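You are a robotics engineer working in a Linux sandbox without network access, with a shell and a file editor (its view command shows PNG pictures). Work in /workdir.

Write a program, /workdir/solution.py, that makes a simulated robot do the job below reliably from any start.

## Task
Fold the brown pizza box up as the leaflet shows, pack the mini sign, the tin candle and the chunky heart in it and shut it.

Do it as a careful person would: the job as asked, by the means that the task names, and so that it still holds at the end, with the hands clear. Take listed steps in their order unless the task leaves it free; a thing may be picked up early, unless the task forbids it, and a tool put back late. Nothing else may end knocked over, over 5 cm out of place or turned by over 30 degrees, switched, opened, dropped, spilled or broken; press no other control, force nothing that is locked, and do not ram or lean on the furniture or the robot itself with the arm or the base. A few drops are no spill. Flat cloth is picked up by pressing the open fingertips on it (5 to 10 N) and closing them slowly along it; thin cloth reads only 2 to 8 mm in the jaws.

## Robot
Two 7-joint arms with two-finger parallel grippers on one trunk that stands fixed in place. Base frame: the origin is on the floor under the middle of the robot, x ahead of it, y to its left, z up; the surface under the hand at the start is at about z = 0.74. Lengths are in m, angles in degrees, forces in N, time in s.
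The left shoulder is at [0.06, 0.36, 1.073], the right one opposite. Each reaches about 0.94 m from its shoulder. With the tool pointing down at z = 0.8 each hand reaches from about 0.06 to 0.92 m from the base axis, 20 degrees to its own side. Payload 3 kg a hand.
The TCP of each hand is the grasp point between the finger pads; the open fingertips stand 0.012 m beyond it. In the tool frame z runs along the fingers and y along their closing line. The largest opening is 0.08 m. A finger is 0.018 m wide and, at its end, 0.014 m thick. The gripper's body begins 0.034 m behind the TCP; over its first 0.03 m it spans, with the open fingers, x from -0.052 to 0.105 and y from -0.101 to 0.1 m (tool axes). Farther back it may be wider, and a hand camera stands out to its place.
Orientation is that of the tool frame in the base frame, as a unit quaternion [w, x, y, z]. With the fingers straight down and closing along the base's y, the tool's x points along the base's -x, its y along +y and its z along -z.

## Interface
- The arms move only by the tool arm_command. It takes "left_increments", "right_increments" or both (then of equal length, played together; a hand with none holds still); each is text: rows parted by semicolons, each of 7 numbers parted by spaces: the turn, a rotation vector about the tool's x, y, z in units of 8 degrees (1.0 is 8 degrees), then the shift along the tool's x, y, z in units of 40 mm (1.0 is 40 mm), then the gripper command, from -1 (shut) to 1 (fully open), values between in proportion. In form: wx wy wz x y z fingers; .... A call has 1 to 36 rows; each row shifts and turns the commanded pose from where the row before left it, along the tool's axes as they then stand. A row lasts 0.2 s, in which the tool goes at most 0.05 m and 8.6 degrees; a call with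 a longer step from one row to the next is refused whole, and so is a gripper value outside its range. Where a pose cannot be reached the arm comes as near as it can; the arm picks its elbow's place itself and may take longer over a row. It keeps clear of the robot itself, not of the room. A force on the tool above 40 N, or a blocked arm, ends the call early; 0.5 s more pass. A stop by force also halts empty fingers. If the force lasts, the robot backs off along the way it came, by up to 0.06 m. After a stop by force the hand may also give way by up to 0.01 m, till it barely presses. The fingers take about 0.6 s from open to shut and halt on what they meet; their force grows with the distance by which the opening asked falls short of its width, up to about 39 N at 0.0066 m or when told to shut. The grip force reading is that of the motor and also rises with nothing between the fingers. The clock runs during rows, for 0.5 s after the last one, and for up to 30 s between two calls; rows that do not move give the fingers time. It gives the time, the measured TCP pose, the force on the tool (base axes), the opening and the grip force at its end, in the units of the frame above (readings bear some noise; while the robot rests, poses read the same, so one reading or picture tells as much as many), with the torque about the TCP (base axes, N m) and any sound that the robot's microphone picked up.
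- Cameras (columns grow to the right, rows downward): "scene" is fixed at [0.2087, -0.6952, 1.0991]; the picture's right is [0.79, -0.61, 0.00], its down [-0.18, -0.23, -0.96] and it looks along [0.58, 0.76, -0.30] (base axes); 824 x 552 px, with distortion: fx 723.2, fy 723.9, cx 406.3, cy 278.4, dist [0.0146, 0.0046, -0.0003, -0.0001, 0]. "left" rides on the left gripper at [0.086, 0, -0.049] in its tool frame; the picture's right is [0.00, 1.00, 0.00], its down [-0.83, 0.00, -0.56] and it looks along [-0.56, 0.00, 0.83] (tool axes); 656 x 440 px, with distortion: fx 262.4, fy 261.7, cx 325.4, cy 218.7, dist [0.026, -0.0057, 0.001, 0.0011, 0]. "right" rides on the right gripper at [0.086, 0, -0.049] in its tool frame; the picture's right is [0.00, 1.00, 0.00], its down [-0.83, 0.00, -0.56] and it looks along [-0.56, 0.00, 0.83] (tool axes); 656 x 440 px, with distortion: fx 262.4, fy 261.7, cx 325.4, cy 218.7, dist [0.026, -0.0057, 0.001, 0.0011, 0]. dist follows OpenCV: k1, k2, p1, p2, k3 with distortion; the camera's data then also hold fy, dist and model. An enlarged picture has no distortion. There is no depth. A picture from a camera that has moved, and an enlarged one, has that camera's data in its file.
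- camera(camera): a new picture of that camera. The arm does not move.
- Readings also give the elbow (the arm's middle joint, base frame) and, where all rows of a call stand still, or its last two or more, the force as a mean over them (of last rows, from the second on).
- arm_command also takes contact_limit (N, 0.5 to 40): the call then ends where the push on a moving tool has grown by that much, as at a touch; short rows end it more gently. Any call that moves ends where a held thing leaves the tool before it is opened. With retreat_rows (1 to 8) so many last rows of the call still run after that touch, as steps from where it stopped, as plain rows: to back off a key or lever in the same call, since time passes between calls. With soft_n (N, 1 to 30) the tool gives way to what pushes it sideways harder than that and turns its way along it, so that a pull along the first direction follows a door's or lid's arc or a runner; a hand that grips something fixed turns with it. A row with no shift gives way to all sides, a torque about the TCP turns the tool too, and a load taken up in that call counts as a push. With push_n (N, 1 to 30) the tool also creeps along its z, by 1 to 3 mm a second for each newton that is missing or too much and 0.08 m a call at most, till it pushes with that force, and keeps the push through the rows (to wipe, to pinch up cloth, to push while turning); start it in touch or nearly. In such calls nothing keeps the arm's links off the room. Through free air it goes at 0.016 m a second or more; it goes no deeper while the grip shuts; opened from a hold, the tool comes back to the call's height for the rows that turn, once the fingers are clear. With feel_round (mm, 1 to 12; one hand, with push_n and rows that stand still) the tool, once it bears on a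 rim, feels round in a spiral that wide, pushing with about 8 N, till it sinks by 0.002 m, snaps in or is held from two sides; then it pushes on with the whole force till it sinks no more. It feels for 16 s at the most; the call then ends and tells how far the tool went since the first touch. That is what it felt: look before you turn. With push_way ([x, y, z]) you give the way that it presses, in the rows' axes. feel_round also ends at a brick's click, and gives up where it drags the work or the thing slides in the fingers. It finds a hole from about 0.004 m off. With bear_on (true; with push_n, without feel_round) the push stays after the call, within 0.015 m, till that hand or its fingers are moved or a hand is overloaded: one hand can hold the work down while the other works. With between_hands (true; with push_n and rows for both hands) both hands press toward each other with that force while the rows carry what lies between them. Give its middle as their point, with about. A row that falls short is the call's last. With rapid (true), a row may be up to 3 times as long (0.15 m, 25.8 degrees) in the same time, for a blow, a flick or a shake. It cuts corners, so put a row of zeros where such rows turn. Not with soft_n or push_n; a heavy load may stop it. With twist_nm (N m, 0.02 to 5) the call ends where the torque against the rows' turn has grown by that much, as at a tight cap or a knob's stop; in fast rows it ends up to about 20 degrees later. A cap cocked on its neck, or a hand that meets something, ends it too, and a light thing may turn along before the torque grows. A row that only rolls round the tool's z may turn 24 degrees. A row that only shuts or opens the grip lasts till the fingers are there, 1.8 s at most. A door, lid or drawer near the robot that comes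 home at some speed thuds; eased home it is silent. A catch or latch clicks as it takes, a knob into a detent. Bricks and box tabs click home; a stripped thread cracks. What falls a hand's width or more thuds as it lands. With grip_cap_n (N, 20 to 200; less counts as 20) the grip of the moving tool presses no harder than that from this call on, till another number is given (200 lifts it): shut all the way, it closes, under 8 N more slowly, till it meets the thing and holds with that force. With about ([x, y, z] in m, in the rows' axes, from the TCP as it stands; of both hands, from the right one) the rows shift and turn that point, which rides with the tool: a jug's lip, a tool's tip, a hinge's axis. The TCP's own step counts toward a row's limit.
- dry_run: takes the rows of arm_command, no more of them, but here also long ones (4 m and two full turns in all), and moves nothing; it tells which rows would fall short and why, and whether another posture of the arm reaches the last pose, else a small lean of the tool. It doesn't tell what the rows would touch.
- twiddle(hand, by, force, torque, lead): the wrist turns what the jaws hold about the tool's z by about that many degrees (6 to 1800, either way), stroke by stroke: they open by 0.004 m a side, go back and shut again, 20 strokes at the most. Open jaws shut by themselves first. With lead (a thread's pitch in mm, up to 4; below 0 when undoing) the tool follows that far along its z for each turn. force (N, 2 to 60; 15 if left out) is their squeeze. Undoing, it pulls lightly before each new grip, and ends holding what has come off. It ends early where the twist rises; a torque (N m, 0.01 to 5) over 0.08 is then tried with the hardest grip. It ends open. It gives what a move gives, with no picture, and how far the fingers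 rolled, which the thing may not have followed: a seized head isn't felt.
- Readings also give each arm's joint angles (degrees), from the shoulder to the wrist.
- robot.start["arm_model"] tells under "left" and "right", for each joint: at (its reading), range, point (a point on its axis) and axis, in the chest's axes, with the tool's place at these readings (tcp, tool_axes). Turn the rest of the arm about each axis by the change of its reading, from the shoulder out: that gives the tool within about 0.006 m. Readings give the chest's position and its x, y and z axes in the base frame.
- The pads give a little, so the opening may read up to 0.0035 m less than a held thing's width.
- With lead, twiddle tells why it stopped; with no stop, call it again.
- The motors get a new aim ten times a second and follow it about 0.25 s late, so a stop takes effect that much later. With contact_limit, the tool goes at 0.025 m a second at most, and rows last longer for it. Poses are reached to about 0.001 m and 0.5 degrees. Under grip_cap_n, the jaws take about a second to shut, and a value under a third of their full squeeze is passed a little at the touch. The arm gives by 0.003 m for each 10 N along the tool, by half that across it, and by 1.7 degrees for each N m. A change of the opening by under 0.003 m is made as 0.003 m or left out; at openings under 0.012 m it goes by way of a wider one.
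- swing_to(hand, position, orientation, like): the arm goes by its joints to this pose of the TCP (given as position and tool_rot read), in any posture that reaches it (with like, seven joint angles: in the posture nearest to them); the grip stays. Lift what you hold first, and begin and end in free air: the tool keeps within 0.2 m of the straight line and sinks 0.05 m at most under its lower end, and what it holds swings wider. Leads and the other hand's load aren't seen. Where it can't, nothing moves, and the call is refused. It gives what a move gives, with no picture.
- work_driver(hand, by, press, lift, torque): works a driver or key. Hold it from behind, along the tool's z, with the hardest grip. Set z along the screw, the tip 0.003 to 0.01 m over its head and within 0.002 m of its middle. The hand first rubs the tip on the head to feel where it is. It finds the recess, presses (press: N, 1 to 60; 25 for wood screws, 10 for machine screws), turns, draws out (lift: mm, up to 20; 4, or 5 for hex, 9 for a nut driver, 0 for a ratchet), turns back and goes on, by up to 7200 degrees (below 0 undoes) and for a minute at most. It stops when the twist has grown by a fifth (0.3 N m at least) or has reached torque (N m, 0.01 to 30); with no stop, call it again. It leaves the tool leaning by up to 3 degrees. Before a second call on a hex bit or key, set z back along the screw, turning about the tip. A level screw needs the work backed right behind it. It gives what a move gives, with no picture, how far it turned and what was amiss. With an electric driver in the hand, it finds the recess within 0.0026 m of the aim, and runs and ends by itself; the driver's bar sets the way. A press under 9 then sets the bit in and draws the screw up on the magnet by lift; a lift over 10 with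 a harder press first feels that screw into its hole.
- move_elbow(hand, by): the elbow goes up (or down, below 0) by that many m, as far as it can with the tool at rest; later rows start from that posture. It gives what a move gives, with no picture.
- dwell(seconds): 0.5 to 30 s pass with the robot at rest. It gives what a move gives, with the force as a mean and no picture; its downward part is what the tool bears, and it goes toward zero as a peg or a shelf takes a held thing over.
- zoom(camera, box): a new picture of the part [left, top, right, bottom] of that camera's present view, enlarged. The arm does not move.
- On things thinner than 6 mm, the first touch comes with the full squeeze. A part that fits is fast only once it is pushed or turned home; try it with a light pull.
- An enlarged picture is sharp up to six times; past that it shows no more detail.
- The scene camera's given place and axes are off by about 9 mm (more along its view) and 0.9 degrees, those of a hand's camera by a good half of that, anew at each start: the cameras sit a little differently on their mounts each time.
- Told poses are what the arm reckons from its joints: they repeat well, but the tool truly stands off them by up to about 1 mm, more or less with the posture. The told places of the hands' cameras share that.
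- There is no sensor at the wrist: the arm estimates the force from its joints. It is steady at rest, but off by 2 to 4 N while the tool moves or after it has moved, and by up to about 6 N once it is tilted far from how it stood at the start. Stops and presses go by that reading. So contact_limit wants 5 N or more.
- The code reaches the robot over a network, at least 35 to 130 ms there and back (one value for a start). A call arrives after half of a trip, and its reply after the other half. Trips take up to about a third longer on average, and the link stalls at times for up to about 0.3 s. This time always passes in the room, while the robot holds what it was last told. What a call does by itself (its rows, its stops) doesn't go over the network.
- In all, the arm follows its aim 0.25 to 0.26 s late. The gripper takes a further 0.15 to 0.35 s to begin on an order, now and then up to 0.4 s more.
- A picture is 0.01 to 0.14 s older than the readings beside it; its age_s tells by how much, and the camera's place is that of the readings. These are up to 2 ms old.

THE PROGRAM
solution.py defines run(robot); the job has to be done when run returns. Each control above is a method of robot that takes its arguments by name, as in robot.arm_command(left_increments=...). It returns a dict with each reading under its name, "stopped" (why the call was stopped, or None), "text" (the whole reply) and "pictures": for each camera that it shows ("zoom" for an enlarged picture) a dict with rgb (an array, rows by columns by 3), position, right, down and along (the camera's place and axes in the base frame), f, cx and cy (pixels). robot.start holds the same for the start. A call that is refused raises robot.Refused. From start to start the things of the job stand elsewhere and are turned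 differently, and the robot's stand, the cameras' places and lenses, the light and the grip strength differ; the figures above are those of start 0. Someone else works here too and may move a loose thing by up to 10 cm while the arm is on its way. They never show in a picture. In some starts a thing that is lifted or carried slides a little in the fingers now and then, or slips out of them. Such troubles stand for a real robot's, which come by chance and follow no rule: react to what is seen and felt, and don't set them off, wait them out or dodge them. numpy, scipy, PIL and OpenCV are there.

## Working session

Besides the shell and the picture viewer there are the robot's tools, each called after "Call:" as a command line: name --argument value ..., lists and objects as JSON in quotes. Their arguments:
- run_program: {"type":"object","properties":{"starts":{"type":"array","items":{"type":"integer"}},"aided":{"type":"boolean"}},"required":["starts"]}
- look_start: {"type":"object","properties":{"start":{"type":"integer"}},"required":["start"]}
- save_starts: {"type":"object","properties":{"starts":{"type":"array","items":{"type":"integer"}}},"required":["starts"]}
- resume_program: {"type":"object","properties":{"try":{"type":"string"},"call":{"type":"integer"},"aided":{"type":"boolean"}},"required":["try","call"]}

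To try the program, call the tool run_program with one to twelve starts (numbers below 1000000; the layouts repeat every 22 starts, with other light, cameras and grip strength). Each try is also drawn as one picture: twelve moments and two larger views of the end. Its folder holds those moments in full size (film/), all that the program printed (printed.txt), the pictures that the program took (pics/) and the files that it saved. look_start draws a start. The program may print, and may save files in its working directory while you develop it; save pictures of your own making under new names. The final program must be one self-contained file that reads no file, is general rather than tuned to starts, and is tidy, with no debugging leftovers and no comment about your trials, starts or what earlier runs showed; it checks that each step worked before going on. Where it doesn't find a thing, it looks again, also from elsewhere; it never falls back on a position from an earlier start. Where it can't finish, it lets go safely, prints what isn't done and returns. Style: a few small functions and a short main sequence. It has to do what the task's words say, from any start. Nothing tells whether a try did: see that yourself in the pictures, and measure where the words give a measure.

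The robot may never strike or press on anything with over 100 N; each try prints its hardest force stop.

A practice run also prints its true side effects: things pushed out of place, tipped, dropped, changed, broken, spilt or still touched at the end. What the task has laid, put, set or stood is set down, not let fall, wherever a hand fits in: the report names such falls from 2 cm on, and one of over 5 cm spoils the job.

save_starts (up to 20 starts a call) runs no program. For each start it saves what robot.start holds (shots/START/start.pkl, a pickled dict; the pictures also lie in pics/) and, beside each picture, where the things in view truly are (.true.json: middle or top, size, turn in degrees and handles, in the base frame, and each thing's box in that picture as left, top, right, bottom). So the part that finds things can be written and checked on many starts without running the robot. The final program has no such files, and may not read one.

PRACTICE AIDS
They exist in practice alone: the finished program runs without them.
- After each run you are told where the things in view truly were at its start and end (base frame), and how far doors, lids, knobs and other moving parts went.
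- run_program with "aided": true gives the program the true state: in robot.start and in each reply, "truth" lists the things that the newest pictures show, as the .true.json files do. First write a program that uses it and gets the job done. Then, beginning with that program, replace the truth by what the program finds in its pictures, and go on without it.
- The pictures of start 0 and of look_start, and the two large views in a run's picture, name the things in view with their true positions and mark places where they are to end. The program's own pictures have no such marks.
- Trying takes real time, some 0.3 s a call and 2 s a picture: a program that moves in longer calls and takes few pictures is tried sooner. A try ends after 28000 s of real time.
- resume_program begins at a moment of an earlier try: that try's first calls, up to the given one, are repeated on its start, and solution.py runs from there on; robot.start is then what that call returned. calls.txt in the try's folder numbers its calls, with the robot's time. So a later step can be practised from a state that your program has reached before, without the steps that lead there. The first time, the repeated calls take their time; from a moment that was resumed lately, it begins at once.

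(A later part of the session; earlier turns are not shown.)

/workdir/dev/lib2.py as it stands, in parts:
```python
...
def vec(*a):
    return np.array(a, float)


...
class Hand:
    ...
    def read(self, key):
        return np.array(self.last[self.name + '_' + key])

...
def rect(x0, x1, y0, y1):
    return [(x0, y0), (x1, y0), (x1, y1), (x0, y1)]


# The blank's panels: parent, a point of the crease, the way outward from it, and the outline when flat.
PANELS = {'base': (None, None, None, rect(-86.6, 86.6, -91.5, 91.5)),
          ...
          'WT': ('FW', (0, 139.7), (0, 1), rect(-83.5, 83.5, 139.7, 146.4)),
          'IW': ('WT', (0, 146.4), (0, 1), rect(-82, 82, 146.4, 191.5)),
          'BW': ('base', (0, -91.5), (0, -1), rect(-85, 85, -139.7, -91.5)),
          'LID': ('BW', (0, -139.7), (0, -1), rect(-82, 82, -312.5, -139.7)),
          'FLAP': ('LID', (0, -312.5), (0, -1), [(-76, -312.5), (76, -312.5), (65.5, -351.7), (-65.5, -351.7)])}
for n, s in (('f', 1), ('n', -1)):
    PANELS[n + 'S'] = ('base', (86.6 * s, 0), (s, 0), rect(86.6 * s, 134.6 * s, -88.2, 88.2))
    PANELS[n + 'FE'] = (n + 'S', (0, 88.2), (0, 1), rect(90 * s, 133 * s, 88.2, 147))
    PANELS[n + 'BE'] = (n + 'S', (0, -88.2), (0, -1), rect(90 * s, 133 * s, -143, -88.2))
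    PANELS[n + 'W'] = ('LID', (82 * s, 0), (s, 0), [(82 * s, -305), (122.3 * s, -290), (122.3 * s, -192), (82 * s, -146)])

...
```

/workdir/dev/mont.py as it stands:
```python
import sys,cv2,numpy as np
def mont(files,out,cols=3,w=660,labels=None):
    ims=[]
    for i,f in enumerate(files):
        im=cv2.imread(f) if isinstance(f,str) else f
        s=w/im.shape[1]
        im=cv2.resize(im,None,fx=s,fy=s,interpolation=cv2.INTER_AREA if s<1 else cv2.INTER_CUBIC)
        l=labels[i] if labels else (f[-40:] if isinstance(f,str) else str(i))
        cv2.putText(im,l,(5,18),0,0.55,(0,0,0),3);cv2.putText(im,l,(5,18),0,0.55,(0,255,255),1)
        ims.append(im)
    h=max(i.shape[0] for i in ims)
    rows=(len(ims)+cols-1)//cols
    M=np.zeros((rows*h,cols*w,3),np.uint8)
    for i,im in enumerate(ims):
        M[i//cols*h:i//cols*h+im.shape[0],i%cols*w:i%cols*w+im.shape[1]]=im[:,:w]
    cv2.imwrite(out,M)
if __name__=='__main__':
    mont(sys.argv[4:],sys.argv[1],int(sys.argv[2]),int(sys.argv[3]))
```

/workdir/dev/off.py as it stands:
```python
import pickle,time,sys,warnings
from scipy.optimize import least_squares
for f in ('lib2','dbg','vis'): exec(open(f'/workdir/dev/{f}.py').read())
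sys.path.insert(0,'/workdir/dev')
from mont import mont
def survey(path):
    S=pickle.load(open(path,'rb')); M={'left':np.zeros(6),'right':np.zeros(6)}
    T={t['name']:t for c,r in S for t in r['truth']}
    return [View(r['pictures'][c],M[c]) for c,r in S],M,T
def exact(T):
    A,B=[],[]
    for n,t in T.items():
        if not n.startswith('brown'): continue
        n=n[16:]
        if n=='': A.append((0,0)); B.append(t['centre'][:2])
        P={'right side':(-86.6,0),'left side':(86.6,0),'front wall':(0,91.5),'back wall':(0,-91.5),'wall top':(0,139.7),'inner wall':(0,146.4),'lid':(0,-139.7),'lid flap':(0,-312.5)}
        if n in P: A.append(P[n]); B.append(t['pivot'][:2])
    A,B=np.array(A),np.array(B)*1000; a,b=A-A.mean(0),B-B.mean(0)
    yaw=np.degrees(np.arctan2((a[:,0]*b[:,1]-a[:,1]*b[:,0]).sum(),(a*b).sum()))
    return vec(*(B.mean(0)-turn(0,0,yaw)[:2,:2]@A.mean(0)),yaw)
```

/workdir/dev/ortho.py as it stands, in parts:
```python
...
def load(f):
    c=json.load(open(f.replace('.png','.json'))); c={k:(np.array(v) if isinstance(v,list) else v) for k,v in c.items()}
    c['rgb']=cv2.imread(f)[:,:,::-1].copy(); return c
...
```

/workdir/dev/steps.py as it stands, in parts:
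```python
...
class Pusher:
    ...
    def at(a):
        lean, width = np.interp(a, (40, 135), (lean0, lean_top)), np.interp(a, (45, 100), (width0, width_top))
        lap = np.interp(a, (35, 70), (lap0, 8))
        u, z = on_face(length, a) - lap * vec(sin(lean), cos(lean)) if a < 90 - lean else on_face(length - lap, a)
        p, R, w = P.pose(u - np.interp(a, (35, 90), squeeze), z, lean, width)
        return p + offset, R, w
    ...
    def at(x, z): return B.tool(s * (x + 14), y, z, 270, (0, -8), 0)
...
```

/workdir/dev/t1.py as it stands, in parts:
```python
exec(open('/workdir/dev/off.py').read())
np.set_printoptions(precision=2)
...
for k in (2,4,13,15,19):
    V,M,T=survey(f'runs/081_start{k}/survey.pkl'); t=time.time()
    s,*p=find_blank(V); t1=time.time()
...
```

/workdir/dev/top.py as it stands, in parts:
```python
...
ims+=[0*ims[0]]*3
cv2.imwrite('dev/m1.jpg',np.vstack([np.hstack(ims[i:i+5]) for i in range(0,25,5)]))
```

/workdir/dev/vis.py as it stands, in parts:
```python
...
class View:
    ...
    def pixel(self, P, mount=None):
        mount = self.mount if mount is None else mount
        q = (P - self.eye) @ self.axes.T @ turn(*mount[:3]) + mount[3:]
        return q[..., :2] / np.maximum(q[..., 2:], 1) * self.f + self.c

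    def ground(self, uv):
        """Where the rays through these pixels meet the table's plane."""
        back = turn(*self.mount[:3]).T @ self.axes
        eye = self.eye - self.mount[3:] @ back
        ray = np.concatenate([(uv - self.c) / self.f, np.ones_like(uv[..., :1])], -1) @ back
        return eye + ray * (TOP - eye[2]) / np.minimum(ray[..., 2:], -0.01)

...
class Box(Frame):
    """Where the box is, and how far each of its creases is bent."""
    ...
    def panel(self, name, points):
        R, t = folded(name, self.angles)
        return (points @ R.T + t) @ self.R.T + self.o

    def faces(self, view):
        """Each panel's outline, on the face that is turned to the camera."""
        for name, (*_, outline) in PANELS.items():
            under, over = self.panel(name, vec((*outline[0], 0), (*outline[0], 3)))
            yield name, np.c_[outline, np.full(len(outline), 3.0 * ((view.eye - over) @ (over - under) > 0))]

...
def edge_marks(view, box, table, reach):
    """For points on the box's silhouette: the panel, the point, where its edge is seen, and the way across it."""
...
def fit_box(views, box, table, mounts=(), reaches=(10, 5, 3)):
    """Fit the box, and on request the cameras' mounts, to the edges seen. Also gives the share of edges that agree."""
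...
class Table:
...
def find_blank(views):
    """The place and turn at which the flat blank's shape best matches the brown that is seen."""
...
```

View /workdir/dev/m1.png

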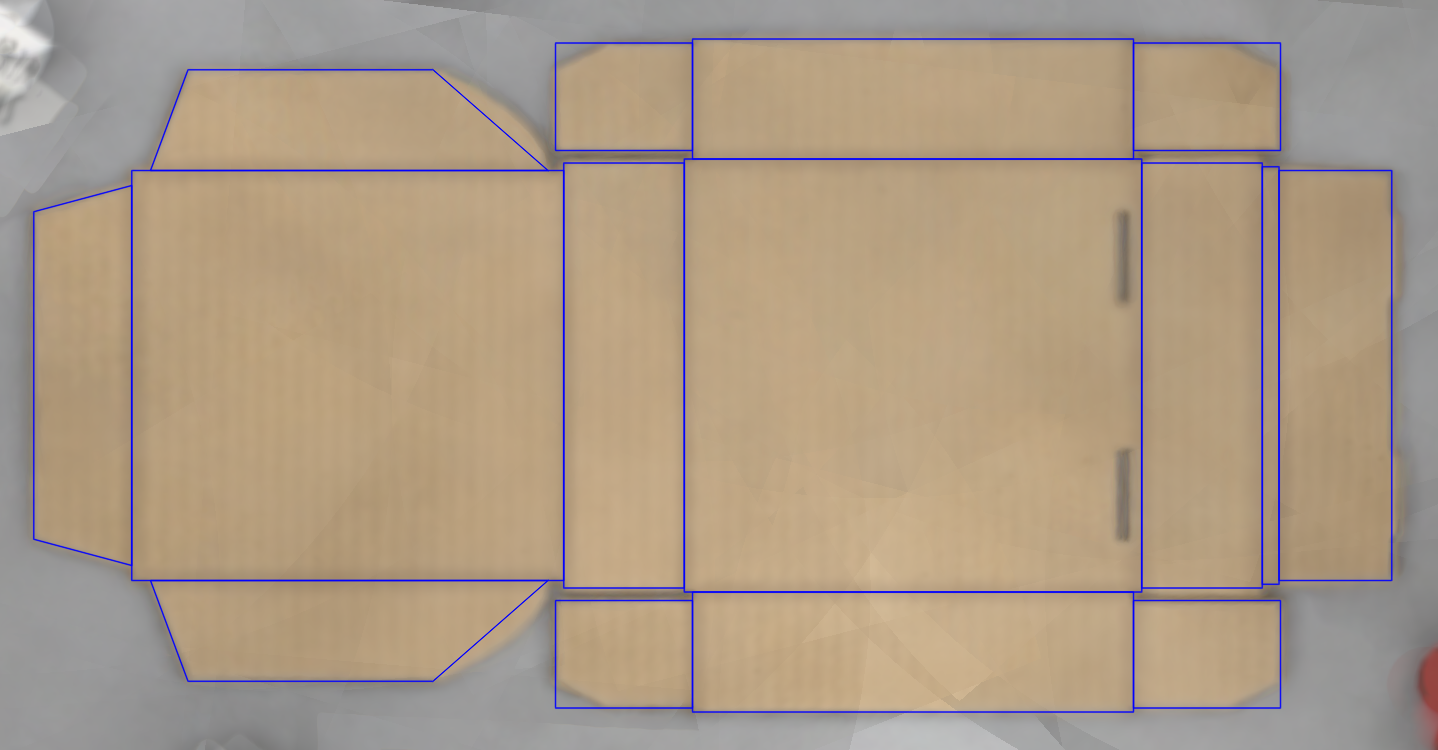

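```bash
cd /workdir; python3 - <<'E'
s=open('dev/lib2.py').read()
s=s.replace("""'IW': ('WT', (0, 146.4), (0, 1), rect(-82, 82, 146.4, 191.5)),""","""'IW': ('WT', (0, 146.4), (0, 1), both_sides((83.5, 146.4), (81.5, 191.5), (65, 191.5), (63, 194.5), (33, 194.5), (31, 191.5))),""")
s=s.replace("[(-76, -312.5), (76, -312.5), (65.5, -351.7), (-65.5, -351.7)]","both_sides((76, -312.5), (65.5, -351.7))")
s=s.replace("rect(90 * s, 133 * s, 88.2, 147))","[(x * s, y) for x, y in ((90, 88.2), (133, 88.2), (133, 127.5), (122.5, 147), (90, 147))])")
s=s.replace("rect(90 * s, 133 * s, -143, -88.2))","[(x * s, -y) for x, y in ((90, 88.2), (133, 88.2), (133, 123), (122.5, 143), (90, 143))])")
s=s.replace("[(82 * s, -305), (122.3 * s, -290), (122.3 * s, -192), (82 * s, -146)]","[(x * s, -y) for x, y in ((82, 305), (122.3, 290), (122.3, 192), (112.5, 173), (99, 157), (82, 145))]")
s=s.replace("# The blank's panels","""def both_sides(*half):
    return [*half, *[(-x, y) for x, y in half[::-1]]]


# The blank's panels""")
open('dev/lib2.py','w').write(s)
E
cat > dev/t2.py <<'E'
exec(open('/workdir/dev/off.py').read())
np.set_printoptions(precision=2)
EDGE={2:510,4:545,13:520,15:450,19:470}; ims=[]; allr=[]
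for k in (2,4,13,15,19):
    V,M,T=survey(f'runs/081_start{k}/survey.pkl'); t=time.time()
    s,*p=find_blank(V); t1=time.time()
    tab=Table(EDGE[k]+15,-420,400)
    B,ag=fit_box(V,Box(*p),tab,list(M.values()),(12,6,3,3))
    print(k,vec(*B.o[:2],B.yaw)-exact(T),'%.2f'%ag,M)
    for v in V:
        im=np.clip(v.rgb*150,0,255).astype(np.uint8)[:,:,::-1].copy(); rs=[]
        for name,pts,seen,ac,cl in edge_marks(v,B,tab,3):
            if not len(pts): continue
            uv=v.pixel(B.panel(name,pts)); r=((seen-uv)*ac).sum(1)
            for a,b,c,q,n in zip(uv,r,cl,pts,ac):
                if c: 
                    rs.append(b); g=v.ground(np.array([a,a+n])); d=g[1]-g[0]; e=g[0]-v.eye
                    allr.append((*q[:2],b,np.linalg.norm(d),d[:2]@e[:2]/np.linalg.norm(d)/abs(e[2]),k))
                cv2.line(im,tuple((a*16).astype(int)),tuple(((a+n*b*10)*16).astype(int)),(255,0,0) if c else (0,0,255),1,cv2.LINE_AA,4)
        print('   n %d mean %.2f sd %.2f'%(len(rs),np.mean(rs),np.std(rs)),end='')
        if k==2: ims.append(im)
    print()
mont(ims,'dev/m1.jpg',2,820); np.save('dev/res.npy',allr)
A=np.array(allr)
for lo in np.arange(-1.5,1.5,0.25):
    s=(A[:,4]>lo)&(A[:,4]<lo+.25); print(lo,s.sum(),'%.2f'%np.median(A[s,2]) if s.any() else '')
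E
python3 dev/t2.py
```

```text
2 [-0.5   0.93  0.21] 0.90 {'left': array([  0.16,   0.23,  -0.21,   0.89,  -2.18, -13.53]), 'right': array([  0.72,  -0.22,  -0.23,   1.91, -12.09, -11.6 ])}
   n 229 mean 0.07 sd 0.42   n 160 mean 0.77 sd 1.05   n 166 mean -0.02 sd 0.43   n 68 mean 0.69 sd 0.55   n 170 mean 0.23 sd 0.78   n 124 mean 0.60 sd 0.82
4 [0.63 0.61 0.19] 0.97 {'left': array([-0.23, -0.03, -0.37,  1.49, -5.31, -0.58]), 'right': array([-0.16, -0.01, -0.39, -1.92, -5.11,  4.32])}
   n 140 mean 0.05 sd 0.28   n 197 mean 0.12 sd 0.39   n 63 mean -0.04 sd 0.13   n 146 mean 0.17 sd 0.55   n 80 mean 0.03 sd 0.15   n 114 mean 0.09 sd 0.44
13 [ 0.04  0.54 -0.17] 0.97 {'left': array([ 0.31, -0.54, -0.17, -0.76,  4.59, -5.76]), 'right': array([ 0.59,  0.06, -0.37, -1.37,  2.37,  1.42])}
   n 143 mean 0.01 sd 0.32   n 172 mean 0.01 sd 0.43   n 90 mean 0.12 sd 0.14   n 74 mean 0.28 sd 0.44   n 113 mean 0.18 sd 0.61   n 99 mean 0.25 sd 0.71
15 [-0.79 -1.14 -0.02] 0.89 {'left': array([-0.45, -0.7 ,  0.45,  5.34, -1.64,  6.9 ]), 'right': array([ 0.27, -0.2 ,  0.12,  5.17, -7.65,  6.78])}
   n 215 mean 0.30 sd 0.69   n 188 mean 0.18 sd 0.57   n 138 mean 0.49 sd 0.91   n 112 mean 0.15 sd 0.46   n 169 mean 0.70 sd 1.04   n 155 mean 0.36 sd 0.55
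19 [ 0.42 -0.08  0.09] 0.97 {'left': array([ 0.47, -0.  ,  0.28, -2.73,  3.03, -2.04]), 'right': array([-0.08, -0.27,  0.05, -3.46, -0.09,  8.32])}
   n 158 mean 0.23 sd 0.50   n 172 mean 0.17 sd 0.54   n 79 mean -0.04 sd 0.22   n 121 mean 0.14 sd 0.39   n 156 mean 0.20 sd 0.53   n 196 mean 0.09 sd 0.55
-1.5 7 0.07
-1.25 50 0.04
-1.0 145 0.31
-0.75 336 0.15
-0.5 519 0.05
-0.25 385 0.15
0.0 446 0.10
0.25 415 0.08
0.5 410 -0.02
0.75 456 0.04
1.0 521 -0.02
1.25 374 0.01
```

View /workdir/dev/m1.jpg

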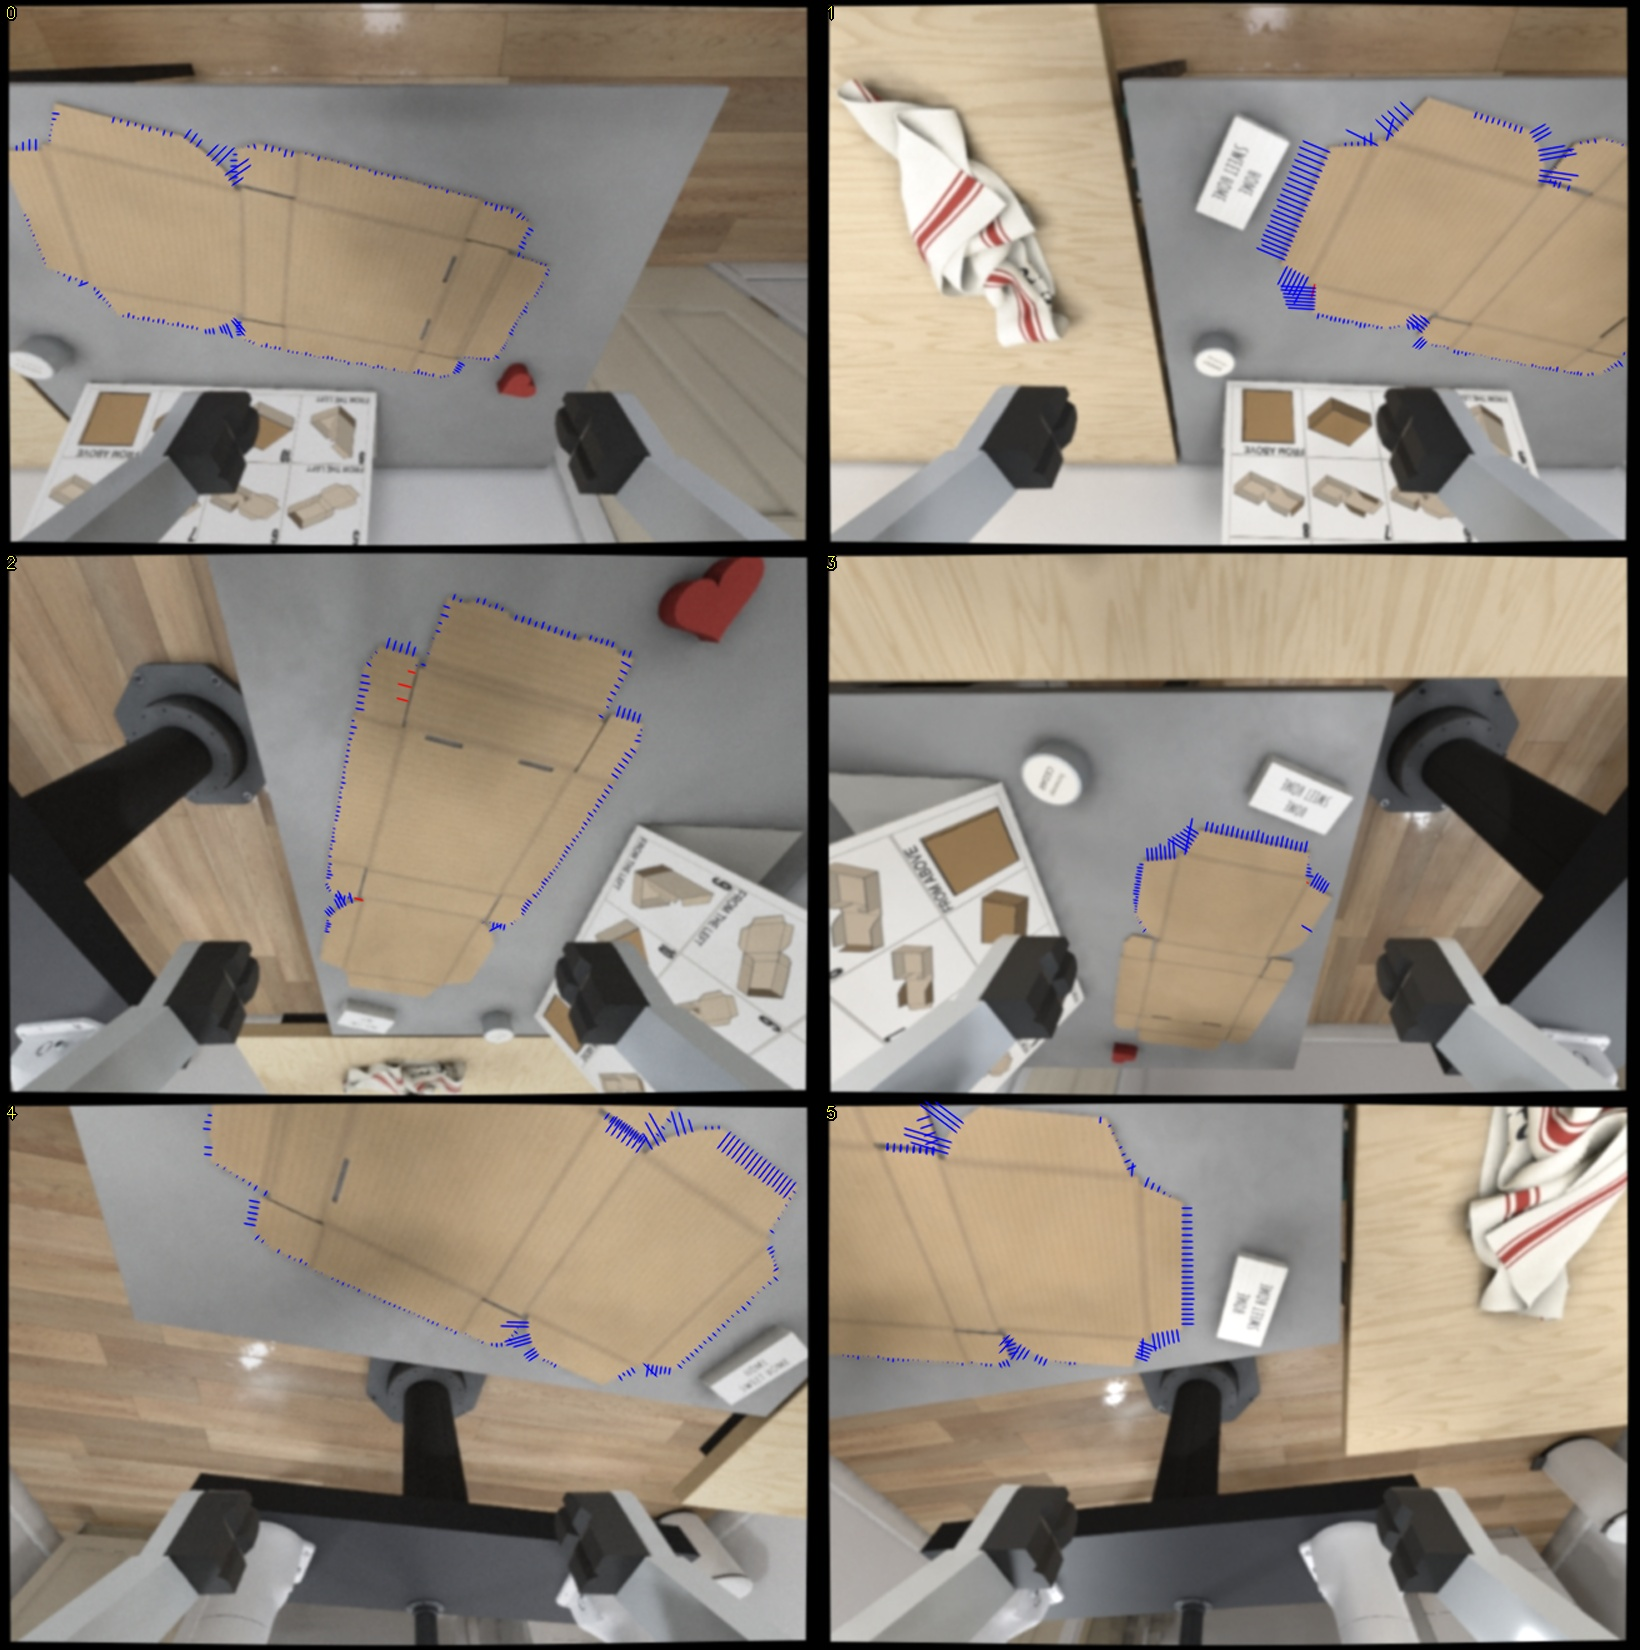

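```bash
cd /workdir; python3 - <<'E'
import json,glob,numpy as np
np.set_printoptions(precision=1,suppress=True,linewidth=200)
for k in range(24):
    T={}
    for f in glob.glob(f'shots/{k}/pics/*.true.json'):
        for t in json.load(open(f))['things']: T[t['name']]=t
    b=T['brown pizza box']; c=np.array(b['centre'][:2])
    d=lambda n,key='pivot': round(float(np.linalg.norm(np.array(T['brown pizza box '+n][key][:2])-c)*1000),1) if 'brown pizza box '+n in T else None
    print(k,b['size'],b['foot_top_z'],[d(n) for n in ('left side','right side','front wall','wall top','inner wall','back wall','lid','lid flap')],d('lid flap','centre'),d('inner wall','centre'),d('left side','centre'),[T[n]['size'] for n in ('mini sign','tin candle','chunky heart') if n in T])
E
```

```text
0 [0.173, 0.183, 0.003] [0.74, 0.743] [None, 86.8, 91.9, 140.4, 146.7, 91.0, 139.2, 311.7] 331.3 170.5 None [[0.09, 0.05, 0.022], [0.053, 0.053, 0.032], [0.056, 0.051, 0.02]]
1 [0.173, 0.183, 0.003] [0.74, 0.743] [87.3, 86.0, 90.9, 139.3, 146.0, 91.8, 139.7, 313.0] 332.7 170.2 111.5 [[0.09, 0.05, 0.022], [0.053, 0.053, 0.032], [0.056, 0.051, 0.02]]
2 [0.173, 0.183, 0.003] [0.74, 0.743] [None, 86.8, 91.9, 139.5, 146.7, 91.2, 139.7, 312.4] 332.1 170.5 None [[0.09, 0.05, 0.022], [0.053, 0.053, 0.032], [0.056, 0.051, 0.02]]
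3 [0.173, 0.183, 0.003] [0.74, 0.743] [None, 87.1, 92.2, 140.2, 146.3, None, 139.2, 312.5] 331.5 170.3 None [[0.09, 0.05, 0.022], [0.053, 0.053, 0.032], [0.056, 0.051, 0.02]]
4 [0.173, 0.183, 0.003] [0.74, 0.743] [None, 86.3, 91.4, 139.5, 146.5, 92.3, 139.4, 313.0] 332.1 169.6 None [[0.09, 0.05, 0.022], [0.053, 0.053, 0.032], [0.056, 0.051, 0.02]]
5 [0.173, 0.183, 0.003] [0.74, 0.743] [None, 87.1, 91.1, 139.7, 145.8, 92.1, 139.6, 312.7] 332.9 170.0 None [[0.09, 0.05, 0.022], [0.053, 0.053, 0.032], [0.056, 0.051, 0.02]]
6 [0.173, 0.183, 0.003] [0.74, 0.743] [86.1, 87.1, 92.1, 140.2, 146.2, 91.1, 139.2, 312.5] 331.5 170.3 110.2 [[0.09, 0.05, 0.022], [0.053, 0.053, 0.032], [0.056, 0.051, 0.02]]
7 [0.173, 0.183, 0.003] [0.74, 0.743] [None, 86.4, 91.4, 139.5, 146.6, 91.4, 139.6, 312.3] 332.4 169.7 None [[0.09, 0.05, 0.022], [0.053, 0.053, 0.032], [0.056, 0.051, 0.02]]
8 [0.173, 0.183, 0.003] [0.74, 0.743] [86.5, 86.5, 91.5, 139.8, 146.9, 91.5, None, 312.9] 332.0 170.0 110.7 [[0.09, 0.05, 0.022], [0.053, 0.053, 0.032], [0.056, 0.051, 0.02]]
9 [0.173, 0.183, 0.003] [0.74, 0.743] [86.9, 85.9, 91.0, 139.1, 146.1, None, 140.2, 313.0] 332.5 169.6 111.4 [[0.09, 0.05, 0.022], [0.053, 0.053, 0.032], [0.056, 0.051, 0.02]]
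10 [0.173, 0.183, 0.003] [0.74, 0.743] [86.2, 87.1, 91.9, 140.0, 146.7, 91.5, 140.0, None] None 170.5 109.9 [[0.09, 0.05, 0.022], [0.053, 0.053, 0.032], [0.056, 0.051, 0.02]]
11 [0.173, 0.183, 0.003] [0.74, 0.743] [86.0, 86.9, 91.4, 139.3, 146.9, 91.4, None, None] None 170.7 110.2 [[0.09, 0.05, 0.022], [0.053, 0.053, 0.032], [0.056, 0.051, 0.02]]
12 [0.173, 0.183, 0.003] [0.74, 0.743] [86.0, 87.3, 91.4, 139.8, 146.1, None, 139.5, 312.5] 332.4 170.1 110.1 [[0.09, 0.05, 0.022], [0.053, 0.053, 0.032], [0.056, 0.051, 0.02]]
13 [0.173, 0.183, 0.003] [0.74, 0.743] [None, 86.6, 91.6, 139.6, 146.3, 91.1, 139.9, 312.3] 332.0 170.1 None [[0.09, 0.05, 0.022], [0.053, 0.053, 0.032], [0.056, 0.051, 0.02]]
14 [0.173, 0.183, 0.003] [0.74, 0.743] [None, 86.3, 92.3, 140.4, 146.4, None, 139.4, 311.8] 331.9 170.4 None [[0.09, 0.05, 0.022], [0.053, 0.053, 0.032], [0.056, 0.051, 0.02]]
15 [0.173, 0.183, 0.003] [0.74, 0.743] [None, 86.4, 91.4, 139.6, 146.7, 91.4, 139.6, 312.3] 332.4 170.8 None [[0.09, 0.05, 0.022], [0.053, 0.053, 0.032], [0.056, 0.051, 0.02]]
16 [0.173, 0.183, 0.003] [0.74, 0.743] [None, 86.1, 92.2, 140.3, 146.3, 91.2, 139.3, 312.7] 331.7 170.4 None [[0.09, 0.05, 0.022], [0.053, 0.053, 0.032], [0.056, 0.051, 0.02]]
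17 [0.173, 0.183, 0.003] [0.74, 0.743] [86.3, 86.3, 91.7, 140.1, 146.4, 91.7, 140.1, None] None 170.4 110.7 [[0.09, 0.05, 0.022], [0.053, 0.053, 0.032], [0.056, 0.051, 0.02]]
18 [0.173, 0.183, 0.003] [0.74, 0.743] [86.7, 86.8, 90.8, 139.3, 146.4, 91.8, 140.3, 312.8] 332.1 169.6 111.0 [[0.09, 0.05, 0.022], [0.053, 0.053, 0.032], [0.056, 0.051, 0.02]]
19 [0.173, 0.183, 0.003] [0.74, 0.743] [86.6, 86.6, 91.7, 139.9, 146.0, 91.7, 140.0, None] None 170.2 110.8 [[0.09, 0.05, 0.022], [0.053, 0.053, 0.032], [0.056, 0.051, 0.02]]
20 [0.173, 0.183, 0.003] [0.74, 0.743] [None, 86.1, 91.2, 139.3, 146.3, 92.1, 140.2, 312.6] 332.6 169.4 None [[0.09, 0.05, 0.022], [0.053, 0.053, 0.032], [0.056, 0.051, 0.02]]
21 [0.173, 0.183, 0.003] [0.74, 0.743] [87.2, 86.3, 91.3, 139.4, 146.4, None, 139.4, 312.9] 332.0 169.5 111.3 [[0.09, 0.05, 0.022], [0.053, 0.053, 0.032], [0.056, 0.051, 0.02]]
22 [0.173, 0.183, 0.003] [0.74, 0.743] [None, 86.8, 91.9, 140.4, 146.7, None, 139.2, 311.7] 331.3 170.5 None [[0.09, 0.05, 0.022], [0.053, 0.053, 0.032], [0.056, 0.051, 0.02]]
23 [0.173, 0.183, 0.003] [0.74, 0.743] [None, 86.0, 91.8, 139.3, None, 91.8, 139.7, 312.1] 332.7 None None [[0.09, 0.05, 0.022], [0.053, 0.053, 0.032], [0.056, 0.051, 0.02]]
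```

```bash
cd /workdir; cat > dev/t3.py <<'E'
exec(open('/workdir/dev/off.py').read())
np.set_printoptions(precision=2)
EDGE={2:510,4:545,13:520,15:450,19:470}; ims=[]; allr=[]
for k in (2,4,13,15,19):
    V,M,T=survey(f'runs/081_start{k}/survey.pkl'); t=time.time()
    s,*p=find_blank(V); t1=time.time()
    tab=Table(EDGE[k]+15,-420,400)
    B,ag=fit_box(V,Box(*p),tab,list(M.values()),(14,14,10,8,6,4,4))
    print(k,vec(*B.o[:2],B.yaw)-exact(T),'%.2f'%ag,M, V[0].f,V[1].f)
    marks=[edge_marks(v,B,tab,5) for v in V]; f0=[v.f.copy() for v in V]; c0=[v.c.copy() for v in V]
    def res(x,mode):
        b=Box(*x[:3]); out=[]
        b.o[2]+=x[21]*('z' in mode)
        for i,v in enumerate(V):
            j=i%2; v.f=f0[i]*(1+x[15+j]/100*('f' in mode)); v.c=c0[i]+x[17+2*j:19+2*j]*('c' in mode)
            for name,pts,seen,ac,cl in marks[i]:
                if cl.any(): out.append(((v.pixel(b.panel(name,pts),x[3+6*j:9+6*j])-seen)*ac).sum(1)[cl]+x[22+j]*('b' in mode))
        return np.r_[np.concatenate(out),x[15:]*0.01]
    x0=np.r_[B.o[:2],B.yaw,M['left'],M['right'],np.zeros(9)]
    for mode in ('','b','f','bf','bfc'):
        r=least_squares(res,x0,args=(mode,),loss='cauchy',f_scale=0.5)
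        print('   %4s'%mode,'cost %.1f'%r.cost,r.x[:3]-exact(T),r.x[3:9],r.x[9:15],r.x[15:])
E
python3 dev/t3.py
```

```text
2 [-0.55  0.8   0.19] 0.92 {'left': array([  0.22,   0.22,  -0.19,   0.86,  -2.55, -13.49]), 'right': array([  0.65,  -0.23,  -0.23,   1.55, -11.61, -11.68])} [262.4 261.7] [262.4 261.7]
        cost 80.6 [-0.47  1.    0.24] [  0.15   0.24  -0.23   0.92  -2.06 -13.56] [  0.78  -0.19  -0.22   2.31 -12.49 -11.6 ] [0. 0. 0. 0. 0. 0. 0. 0. 0.]
      b cost 58.1 [-0.21  1.01  0.16] [  0.02   0.25  -0.2    0.97  -1.37 -12.9 ] [ -0.23  -0.28  -0.25   1.33  -5.86 -10.68] [ 0.   -0.   -0.    0.   -0.    0.    0.    0.29  0.84]
      f cost 79.1 [-0.51  0.75  0.24] [  0.31   0.23  -0.22   0.91  -3.06 -16.98] [  0.72  -0.22  -0.22   1.98 -12.06 -11.91] [-1.05 -0.07  0.    0.    0.    0.    0.    0.    0.  ]
     bf cost 57.6 [-0.23  0.94  0.16] [  0.07   0.24  -0.2    0.96  -1.67 -14.05] [-0.31 -0.29 -0.25  1.28 -5.3  -8.28] [-0.35  0.77 -0.   -0.    0.   -0.   -0.    0.28  0.85]
    bfc cost 55.6 [-0.39  1.04  0.17] [-0.53  0.3  -0.2   0.75 -2.36 -8.12] [-2.02 -0.39 -0.29  0.23 -5.18 10.19] [ 1.22  5.52  0.48  3.42  0.28  7.9  -0.    0.19  0.92]
4 [0.6  0.5  0.19] 0.98 {'left': array([-0.2 , -0.03, -0.36,  1.57, -5.55, -0.43]), 'right': array([-0.17, -0.02, -0.39, -2.02, -5.03,  4.23])} [262.4 261.7] [262.4 261.7]
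        cost 22.2 [0.64 0.66 0.19] [-0.24 -0.04 -0.37  1.45 -5.19 -0.66] [-0.16 -0.   -0.39 -1.89 -5.15  4.36] [0. 0. 0. 0. 0. 0. 0. 0. 0.]
      b cost 21.0 [0.97 1.11 0.26] [-0.28 -0.   -0.43  1.59 -4.83 -1.06] [-0.25  0.03 -0.44 -1.58 -4.91  5.6 ] [ 0.   -0.    0.   -0.    0.    0.   -0.   -0.05  0.35]
      f cost 22.2 [0.64 0.61 0.19] [-0.22 -0.04 -0.37  1.46 -5.37 -0.93] [-0.2  -0.01 -0.39 -1.91 -4.9   5.08] [-0.09  0.21  0.    0.    0.    0.    0.    0.    0.  ]
     bf cost 20.6 [1.05 0.96 0.25] [-0.23 -0.   -0.44  1.57 -5.19 -1.52] [-0.42  0.02 -0.44 -1.59 -3.94  8.56] [-0.18  0.78  0.   -0.   -0.    0.    0.   -0.03  0.44]
    bfc cost 16.9 [1.4  0.29 0.29] [-0.58  0.06 -0.47  0.75 -5.97  4.83] [-2.99 -0.25 -0.46 -1.03 -2.2  35.98] [ 1.18  7.44  0.79  1.97 -1.85 10.18 -0.    0.08  0.98]
13 [ 0.02  0.54 -0.16] 0.98 {'left': array([ 0.34, -0.55, -0.17, -0.87,  4.44, -5.83]), 'right': array([ 0.56,  0.07, -0.37, -1.31,  2.53,  1.3 ])} [262.4 261.7] [262.4 261.7]
        cost 31.4 [ 0.03  0.52 -0.18] [ 0.32 -0.54 -0.16 -0.78  4.55 -5.74] [ 0.61  0.04 -0.36 -1.45  2.17  1.54] [0. 0. 0. 0. 0. 0. 0. 0. 0.]
      b cost 31.3 [ 0.08  0.43 -0.19] [ 0.29 -0.54 -0.16 -0.8   4.7  -5.5 ] [ 0.61  0.03 -0.35 -1.52  2.18  1.5 ] [-0.   -0.   -0.   -0.    0.    0.    0.    0.07 -0.02]
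      f cost 26.0 [-0.07  0.62 -0.18] [-0.13 -0.53 -0.19 -0.66  7.47  1.98] [ 0.23  0.15 -0.4  -0.79  4.61  7.27] [2.31 1.81 0.   0.   0.   0.   0.   0.   0.  ]
     bf cost 25.5 [ 0.03  0.41 -0.21] [-0.2  -0.54 -0.2  -0.75  7.9   2.93] [ 0.23  0.13 -0.37 -0.9   4.67  7.39] [ 2.43  1.89 -0.   -0.   -0.   -0.   -0.    0.16 -0.05]
    bfc cost 23.0 [ 0.09  0.71 -0.21] [-1.31 -0.53 -0.22  0.44  8.01 16.49] [  2.37   0.36  -0.42  -4.06   5.28 -18.64] [  5.91  -4.86  -0.78   5.16   3.58 -10.2    0.     0.14   0.22]
15 [-0.77 -0.74 -0.02] 0.91 {'left': array([-0.45, -0.71,  0.45,  5.31, -1.59,  6.63]), 'right': array([ 0.35, -0.18,  0.11,  5.36, -8.27,  6.87])} [262.4 261.7] [262.4 261.7]
        cost 81.8 [-0.78 -1.26 -0.02] [-0.45 -0.71  0.44  5.26 -1.66  7.01] [ 0.29 -0.19  0.13  5.18 -7.72  6.85] [0. 0. 0. 0. 0. 0. 0. 0. 0.]
      b cost 53.7 [ 0.11  0.31 -0.07] [-1.1  -0.61  0.45  5.65  2.04  8.48] [-0.35 -0.16  0.15  5.75 -4.39  9.34] [-0.    0.    0.    0.    0.    0.    0.    0.81  1.06]
      f cost 81.5 [-0.74 -1.31 -0.03] [-0.38 -0.71  0.44  5.19 -2.11  5.51] [ 0.28 -0.2   0.13  5.15 -7.64  6.71] [-0.43 -0.04  0.    0.    0.    0.    0.    0.    0.  ]
     bf cost 53.7 [ 0.11  0.32 -0.07] [-1.1  -0.61  0.45  5.66  2.03  8.45] [-0.43 -0.19  0.15  5.55 -3.89 10.8 ] [-0.01  0.4   0.    0.   -0.    0.    0.    0.81  1.09]
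    bfc cost 46.4 [-0.19  0.33 -0.09] [-3.39 -0.57  0.43  4.95  0.42 35.93] [-5.92 -0.76  0.12  4.65 -6.6  75.13] [ 6.77 15.91  0.84 11.31 -2.05 26.11 -0.    0.81  1.29]
19 [ 0.38 -0.06  0.09] 0.97 {'left': array([ 0.4 , -0.  ,  0.28, -2.69,  3.53, -2.17]), 'right': array([-0.07, -0.28,  0.04, -3.54, -0.15,  8.25])} [262.4 261.7] [262.4 261.7]
        cost 46.5 [ 0.43 -0.09  0.09] [ 0.49 -0.03  0.27 -2.91  2.87 -1.94] [-0.08 -0.27  0.05 -3.45 -0.06  8.37] [0. 0. 0. 0. 0. 0. 0. 0. 0.]
      b cost 42.7 [ 0.06 -0.38  0.17] [-0.2   0.07  0.26 -2.24  7.51 -1.84] [-0.12 -0.15 -0.02 -2.8   0.2   8.69] [-0.    0.    0.    0.   -0.    0.    0.    0.45  0.02]
      f cost 44.8 [ 0.42 -0.11  0.09] [ 0.34  0.03  0.29 -2.54  3.79  1.6 ] [-0.21 -0.31  0.03 -3.74  0.62 12.24] [1.14 1.12 0.   0.   0.   0.   0.   0.   0.  ]
     bf cost 41.1 [ 0.08 -0.31  0.17] [-0.32  0.1   0.26 -2.05  8.29  1.15] [-0.28 -0.25 -0.03 -3.4   1.04 12.74] [ 0.96  1.21  0.    0.   -0.   -0.   -0.    0.41  0.05]
    bfc cost 40.1 [ 0.22 -0.15  0.13] [-1.01  0.12  0.27 -1.28  5.33 13.81] [-0.34 -0.31  0.   -2.57  1.29 12.64] [ 4.13  1.13 -0.44  5.16 -0.88  0.07  0.    0.23  0.14]
```

```bash
cd /workdir; sed -e "s/for mode in ('','b','f','bf','bfc')/for mode in ('','b')/" -e "s/^    print(k,vec.*//" dev/t3.py > dev/t4.py; for g in 1.6 2.2; do echo gamma $g; sed -i "s/^        rgb = cv2.undistort.*/        rgb = (cv2.undistort(picture['rgb'], K, vec(*picture['dist'])).astype(np.float32) \/ 255 + 0.004) ** $g/; s/sample.min(1) > .*\]/sample.min(1) > 0.2 ** $g]/" dev/vis.py; python3 dev/t4.py; done
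```

```text
gamma 1.6
        cost 77.1 [-0.37  1.    0.22] [  0.11   0.23  -0.23   0.79  -1.74 -13.46] [  0.59  -0.23  -0.22   1.98 -11.05 -11.74] [0. 0. 0. 0. 0. 0. 0. 0. 0.]
      b cost 58.5 [-0.2   1.07  0.16] [  0.02   0.24  -0.21   0.89  -1.25 -13.04] [ -0.31  -0.26  -0.26   1.46  -5.13 -10.78] [-0.   -0.   -0.   -0.   -0.   -0.    0.    0.18  0.75]
        cost 23.1 [0.82 0.5  0.18] [-0.32 -0.1  -0.41  0.77 -4.46 -1.11] [-0.23 -0.03 -0.37 -1.89 -4.6   4.55] [0. 0. 0. 0. 0. 0. 0. 0. 0.]
      b cost 21.5 [0.93 1.14 0.27] [-0.29 -0.05 -0.44  1.22 -4.49 -1.53] [-0.26  0.05 -0.44 -1.33 -4.72  5.4 ] [-0.   -0.   -0.   -0.    0.   -0.    0.   -0.21  0.19]
        cost 31.9 [ 0.14  0.5  -0.21] [ 0.26 -0.57 -0.16 -1.11  5.08 -5.5 ] [ 0.53  0.02 -0.35 -1.54  2.86  1.66] [0. 0. 0. 0. 0. 0. 0. 0. 0.]
      b cost 31.3 [ 0.08  0.45 -0.19] [ 0.3  -0.58 -0.16 -1.13  4.83 -5.58] [ 0.58  0.04 -0.36 -1.48  2.56  1.32] [-0.   -0.   -0.   -0.    0.    0.    0.   -0.04 -0.12]
        cost 77.6 [-0.66 -1.14 -0.03] [-0.51 -0.73  0.44  5.   -1.17  7.08] [ 0.11 -0.22  0.13  5.05 -6.39  6.71] [0. 0. 0. 0. 0. 0. 0. 0. 0.]
      b cost 53.1 [ 0.09  0.35 -0.06] [-1.11 -0.66  0.44  5.3   2.32  8.32] [-0.48 -0.18  0.14  5.65 -3.3   9.15] [-0.   -0.   -0.    0.   -0.    0.    0.    0.7   0.99]
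        cost 43.7 [ 0.42 -0.06  0.1 ] [ 0.21  0.03  0.27 -2.52  4.94 -2.09] [-0.17 -0.27  0.05 -3.46  0.59  8.43] [0. 0. 0. 0. 0. 0. 0. 0. 0.]
      b cost 42.4 [ 0.18 -0.27  0.15] [-0.27  0.08  0.26 -2.16  8.13 -2.03] [-0.17 -0.2   0.   -3.08  0.69  8.51] [ 0.    0.    0.    0.   -0.    0.    0.    0.3  -0.03]
gamma 2.2
        cost 77.1 [-0.37  1.    0.22] [  0.11   0.23  -0.23   0.79  -1.74 -13.46] [  0.59  -0.23  -0.22   1.98 -11.05 -11.74] [0. 0. 0. 0. 0. 0. 0. 0. 0.]
      b cost 58.5 [-0.2   1.07  0.16] [  0.02   0.24  -0.21   0.89  -1.25 -13.04] [ -0.31  -0.26  -0.26   1.46  -5.13 -10.78] [-0.   -0.   -0.   -0.   -0.   -0.    0.    0.18  0.75]
        cost 23.2 [0.82 0.5  0.18] [-0.32 -0.1  -0.41  0.77 -4.44 -1.12] [-0.24 -0.03 -0.37 -1.88 -4.6   4.55] [0. 0. 0. 0. 0. 0. 0. 0. 0.]
      b cost 21.6 [0.93 1.15 0.27] [-0.29 -0.05 -0.44  1.22 -4.48 -1.55] [-0.26  0.05 -0.44 -1.32 -4.73  5.4 ] [-0.    0.   -0.    0.    0.   -0.    0.   -0.21  0.19]
        cost 31.9 [ 0.14  0.5  -0.21] [ 0.26 -0.57 -0.16 -1.11  5.08 -5.5 ] [ 0.53  0.02 -0.35 -1.54  2.86  1.66] [0. 0. 0. 0. 0. 0. 0. 0. 0.]
      b cost 31.3 [ 0.08  0.45 -0.19] [ 0.3  -0.58 -0.16 -1.13  4.83 -5.58] [ 0.58  0.04 -0.36 -1.48  2.56  1.32] [-0.   -0.   -0.   -0.    0.    0.    0.   -0.04 -0.12]
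        cost 77.5 [-0.67 -1.13 -0.03] [-0.51 -0.72  0.44  5.02 -1.16  7.07] [ 0.11 -0.22  0.13  5.05 -6.39  6.71] [0. 0. 0. 0. 0. 0. 0. 0. 0.]
      b cost 53.1 [ 0.09  0.36 -0.06] [-1.11 -0.65  0.44  5.33  2.32  8.32] [-0.48 -0.18  0.14  5.66 -3.31  9.16] [ 0.    0.    0.    0.    0.   -0.   -0.    0.7   0.99]
        cost 43.6 [ 0.42 -0.06  0.1 ] [ 0.2   0.02  0.27 -2.57  4.97 -2.07] [-0.17 -0.27  0.05 -3.45  0.59  8.43] [0. 0. 0. 0. 0. 0. 0. 0. 0.]
      b cost 42.4 [ 0.19 -0.26  0.15] [-0.26  0.07  0.26 -2.21  8.07 -2.02] [-0.17 -0.2   0.   -3.09  0.69  8.52] [-0.   -0.    0.   -0.    0.    0.    0.    0.28 -0.02]
```

```bash
cd /workdir; sed -i "s/^        rgb = (cv2.undistort.*/        rgb = cv2.undistort(picture['rgb'], K, vec(*picture['dist'])).astype(np.float32) + 1/; s/sample.min(1) > .*\]/sample.min(1) > 50]/" dev/vis.py; cat > dev/t5.py <<'E'
exec(open('/workdir/dev/off.py').read())
ims=[]
for k,i in ((2,1),(15,4),(13,1),(4,1)):
    V,M,T=survey(f'runs/081_start{k}/survey.pkl')
    s,*p=find_blank(V); tab=Table({2:510,4:545,13:520,15:450}[k]+15,-420,400)
    B,ag=fit_box(V,Box(*p),tab,list(M.values()),(14,10,6,4))
    v=V[i]; c=v.pixel(B.at(70,-300)).astype(int); x0,y0=max(c[0]-60,0),max(c[1]-45,0)
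    for src in (np.clip(v.rgb*150,0,255).astype(np.uint8)[:,:,::-1], cv2.cvtColor(np.clip(v.brown*350+40,0,255).astype(np.uint8),cv2.COLOR_GRAY2BGR)):
        im=cv2.resize(src[y0:y0+90,x0:x0+120],None,fx=7,fy=7,interpolation=cv2.INTER_NEAREST)
        for f in B.faces(v): cv2.polylines(im,[np.round((v.pixel(B.panel(*f))-(x0,y0)+0.5)*7*16-8).astype(np.int32)],True,(255,0,0),1,cv2.LINE_AA,4)
        ims.append(im)
mont(ims,'dev/m1.jpg',4,480)
E
python3 dev/t5.py
```

```text
(no output)
```

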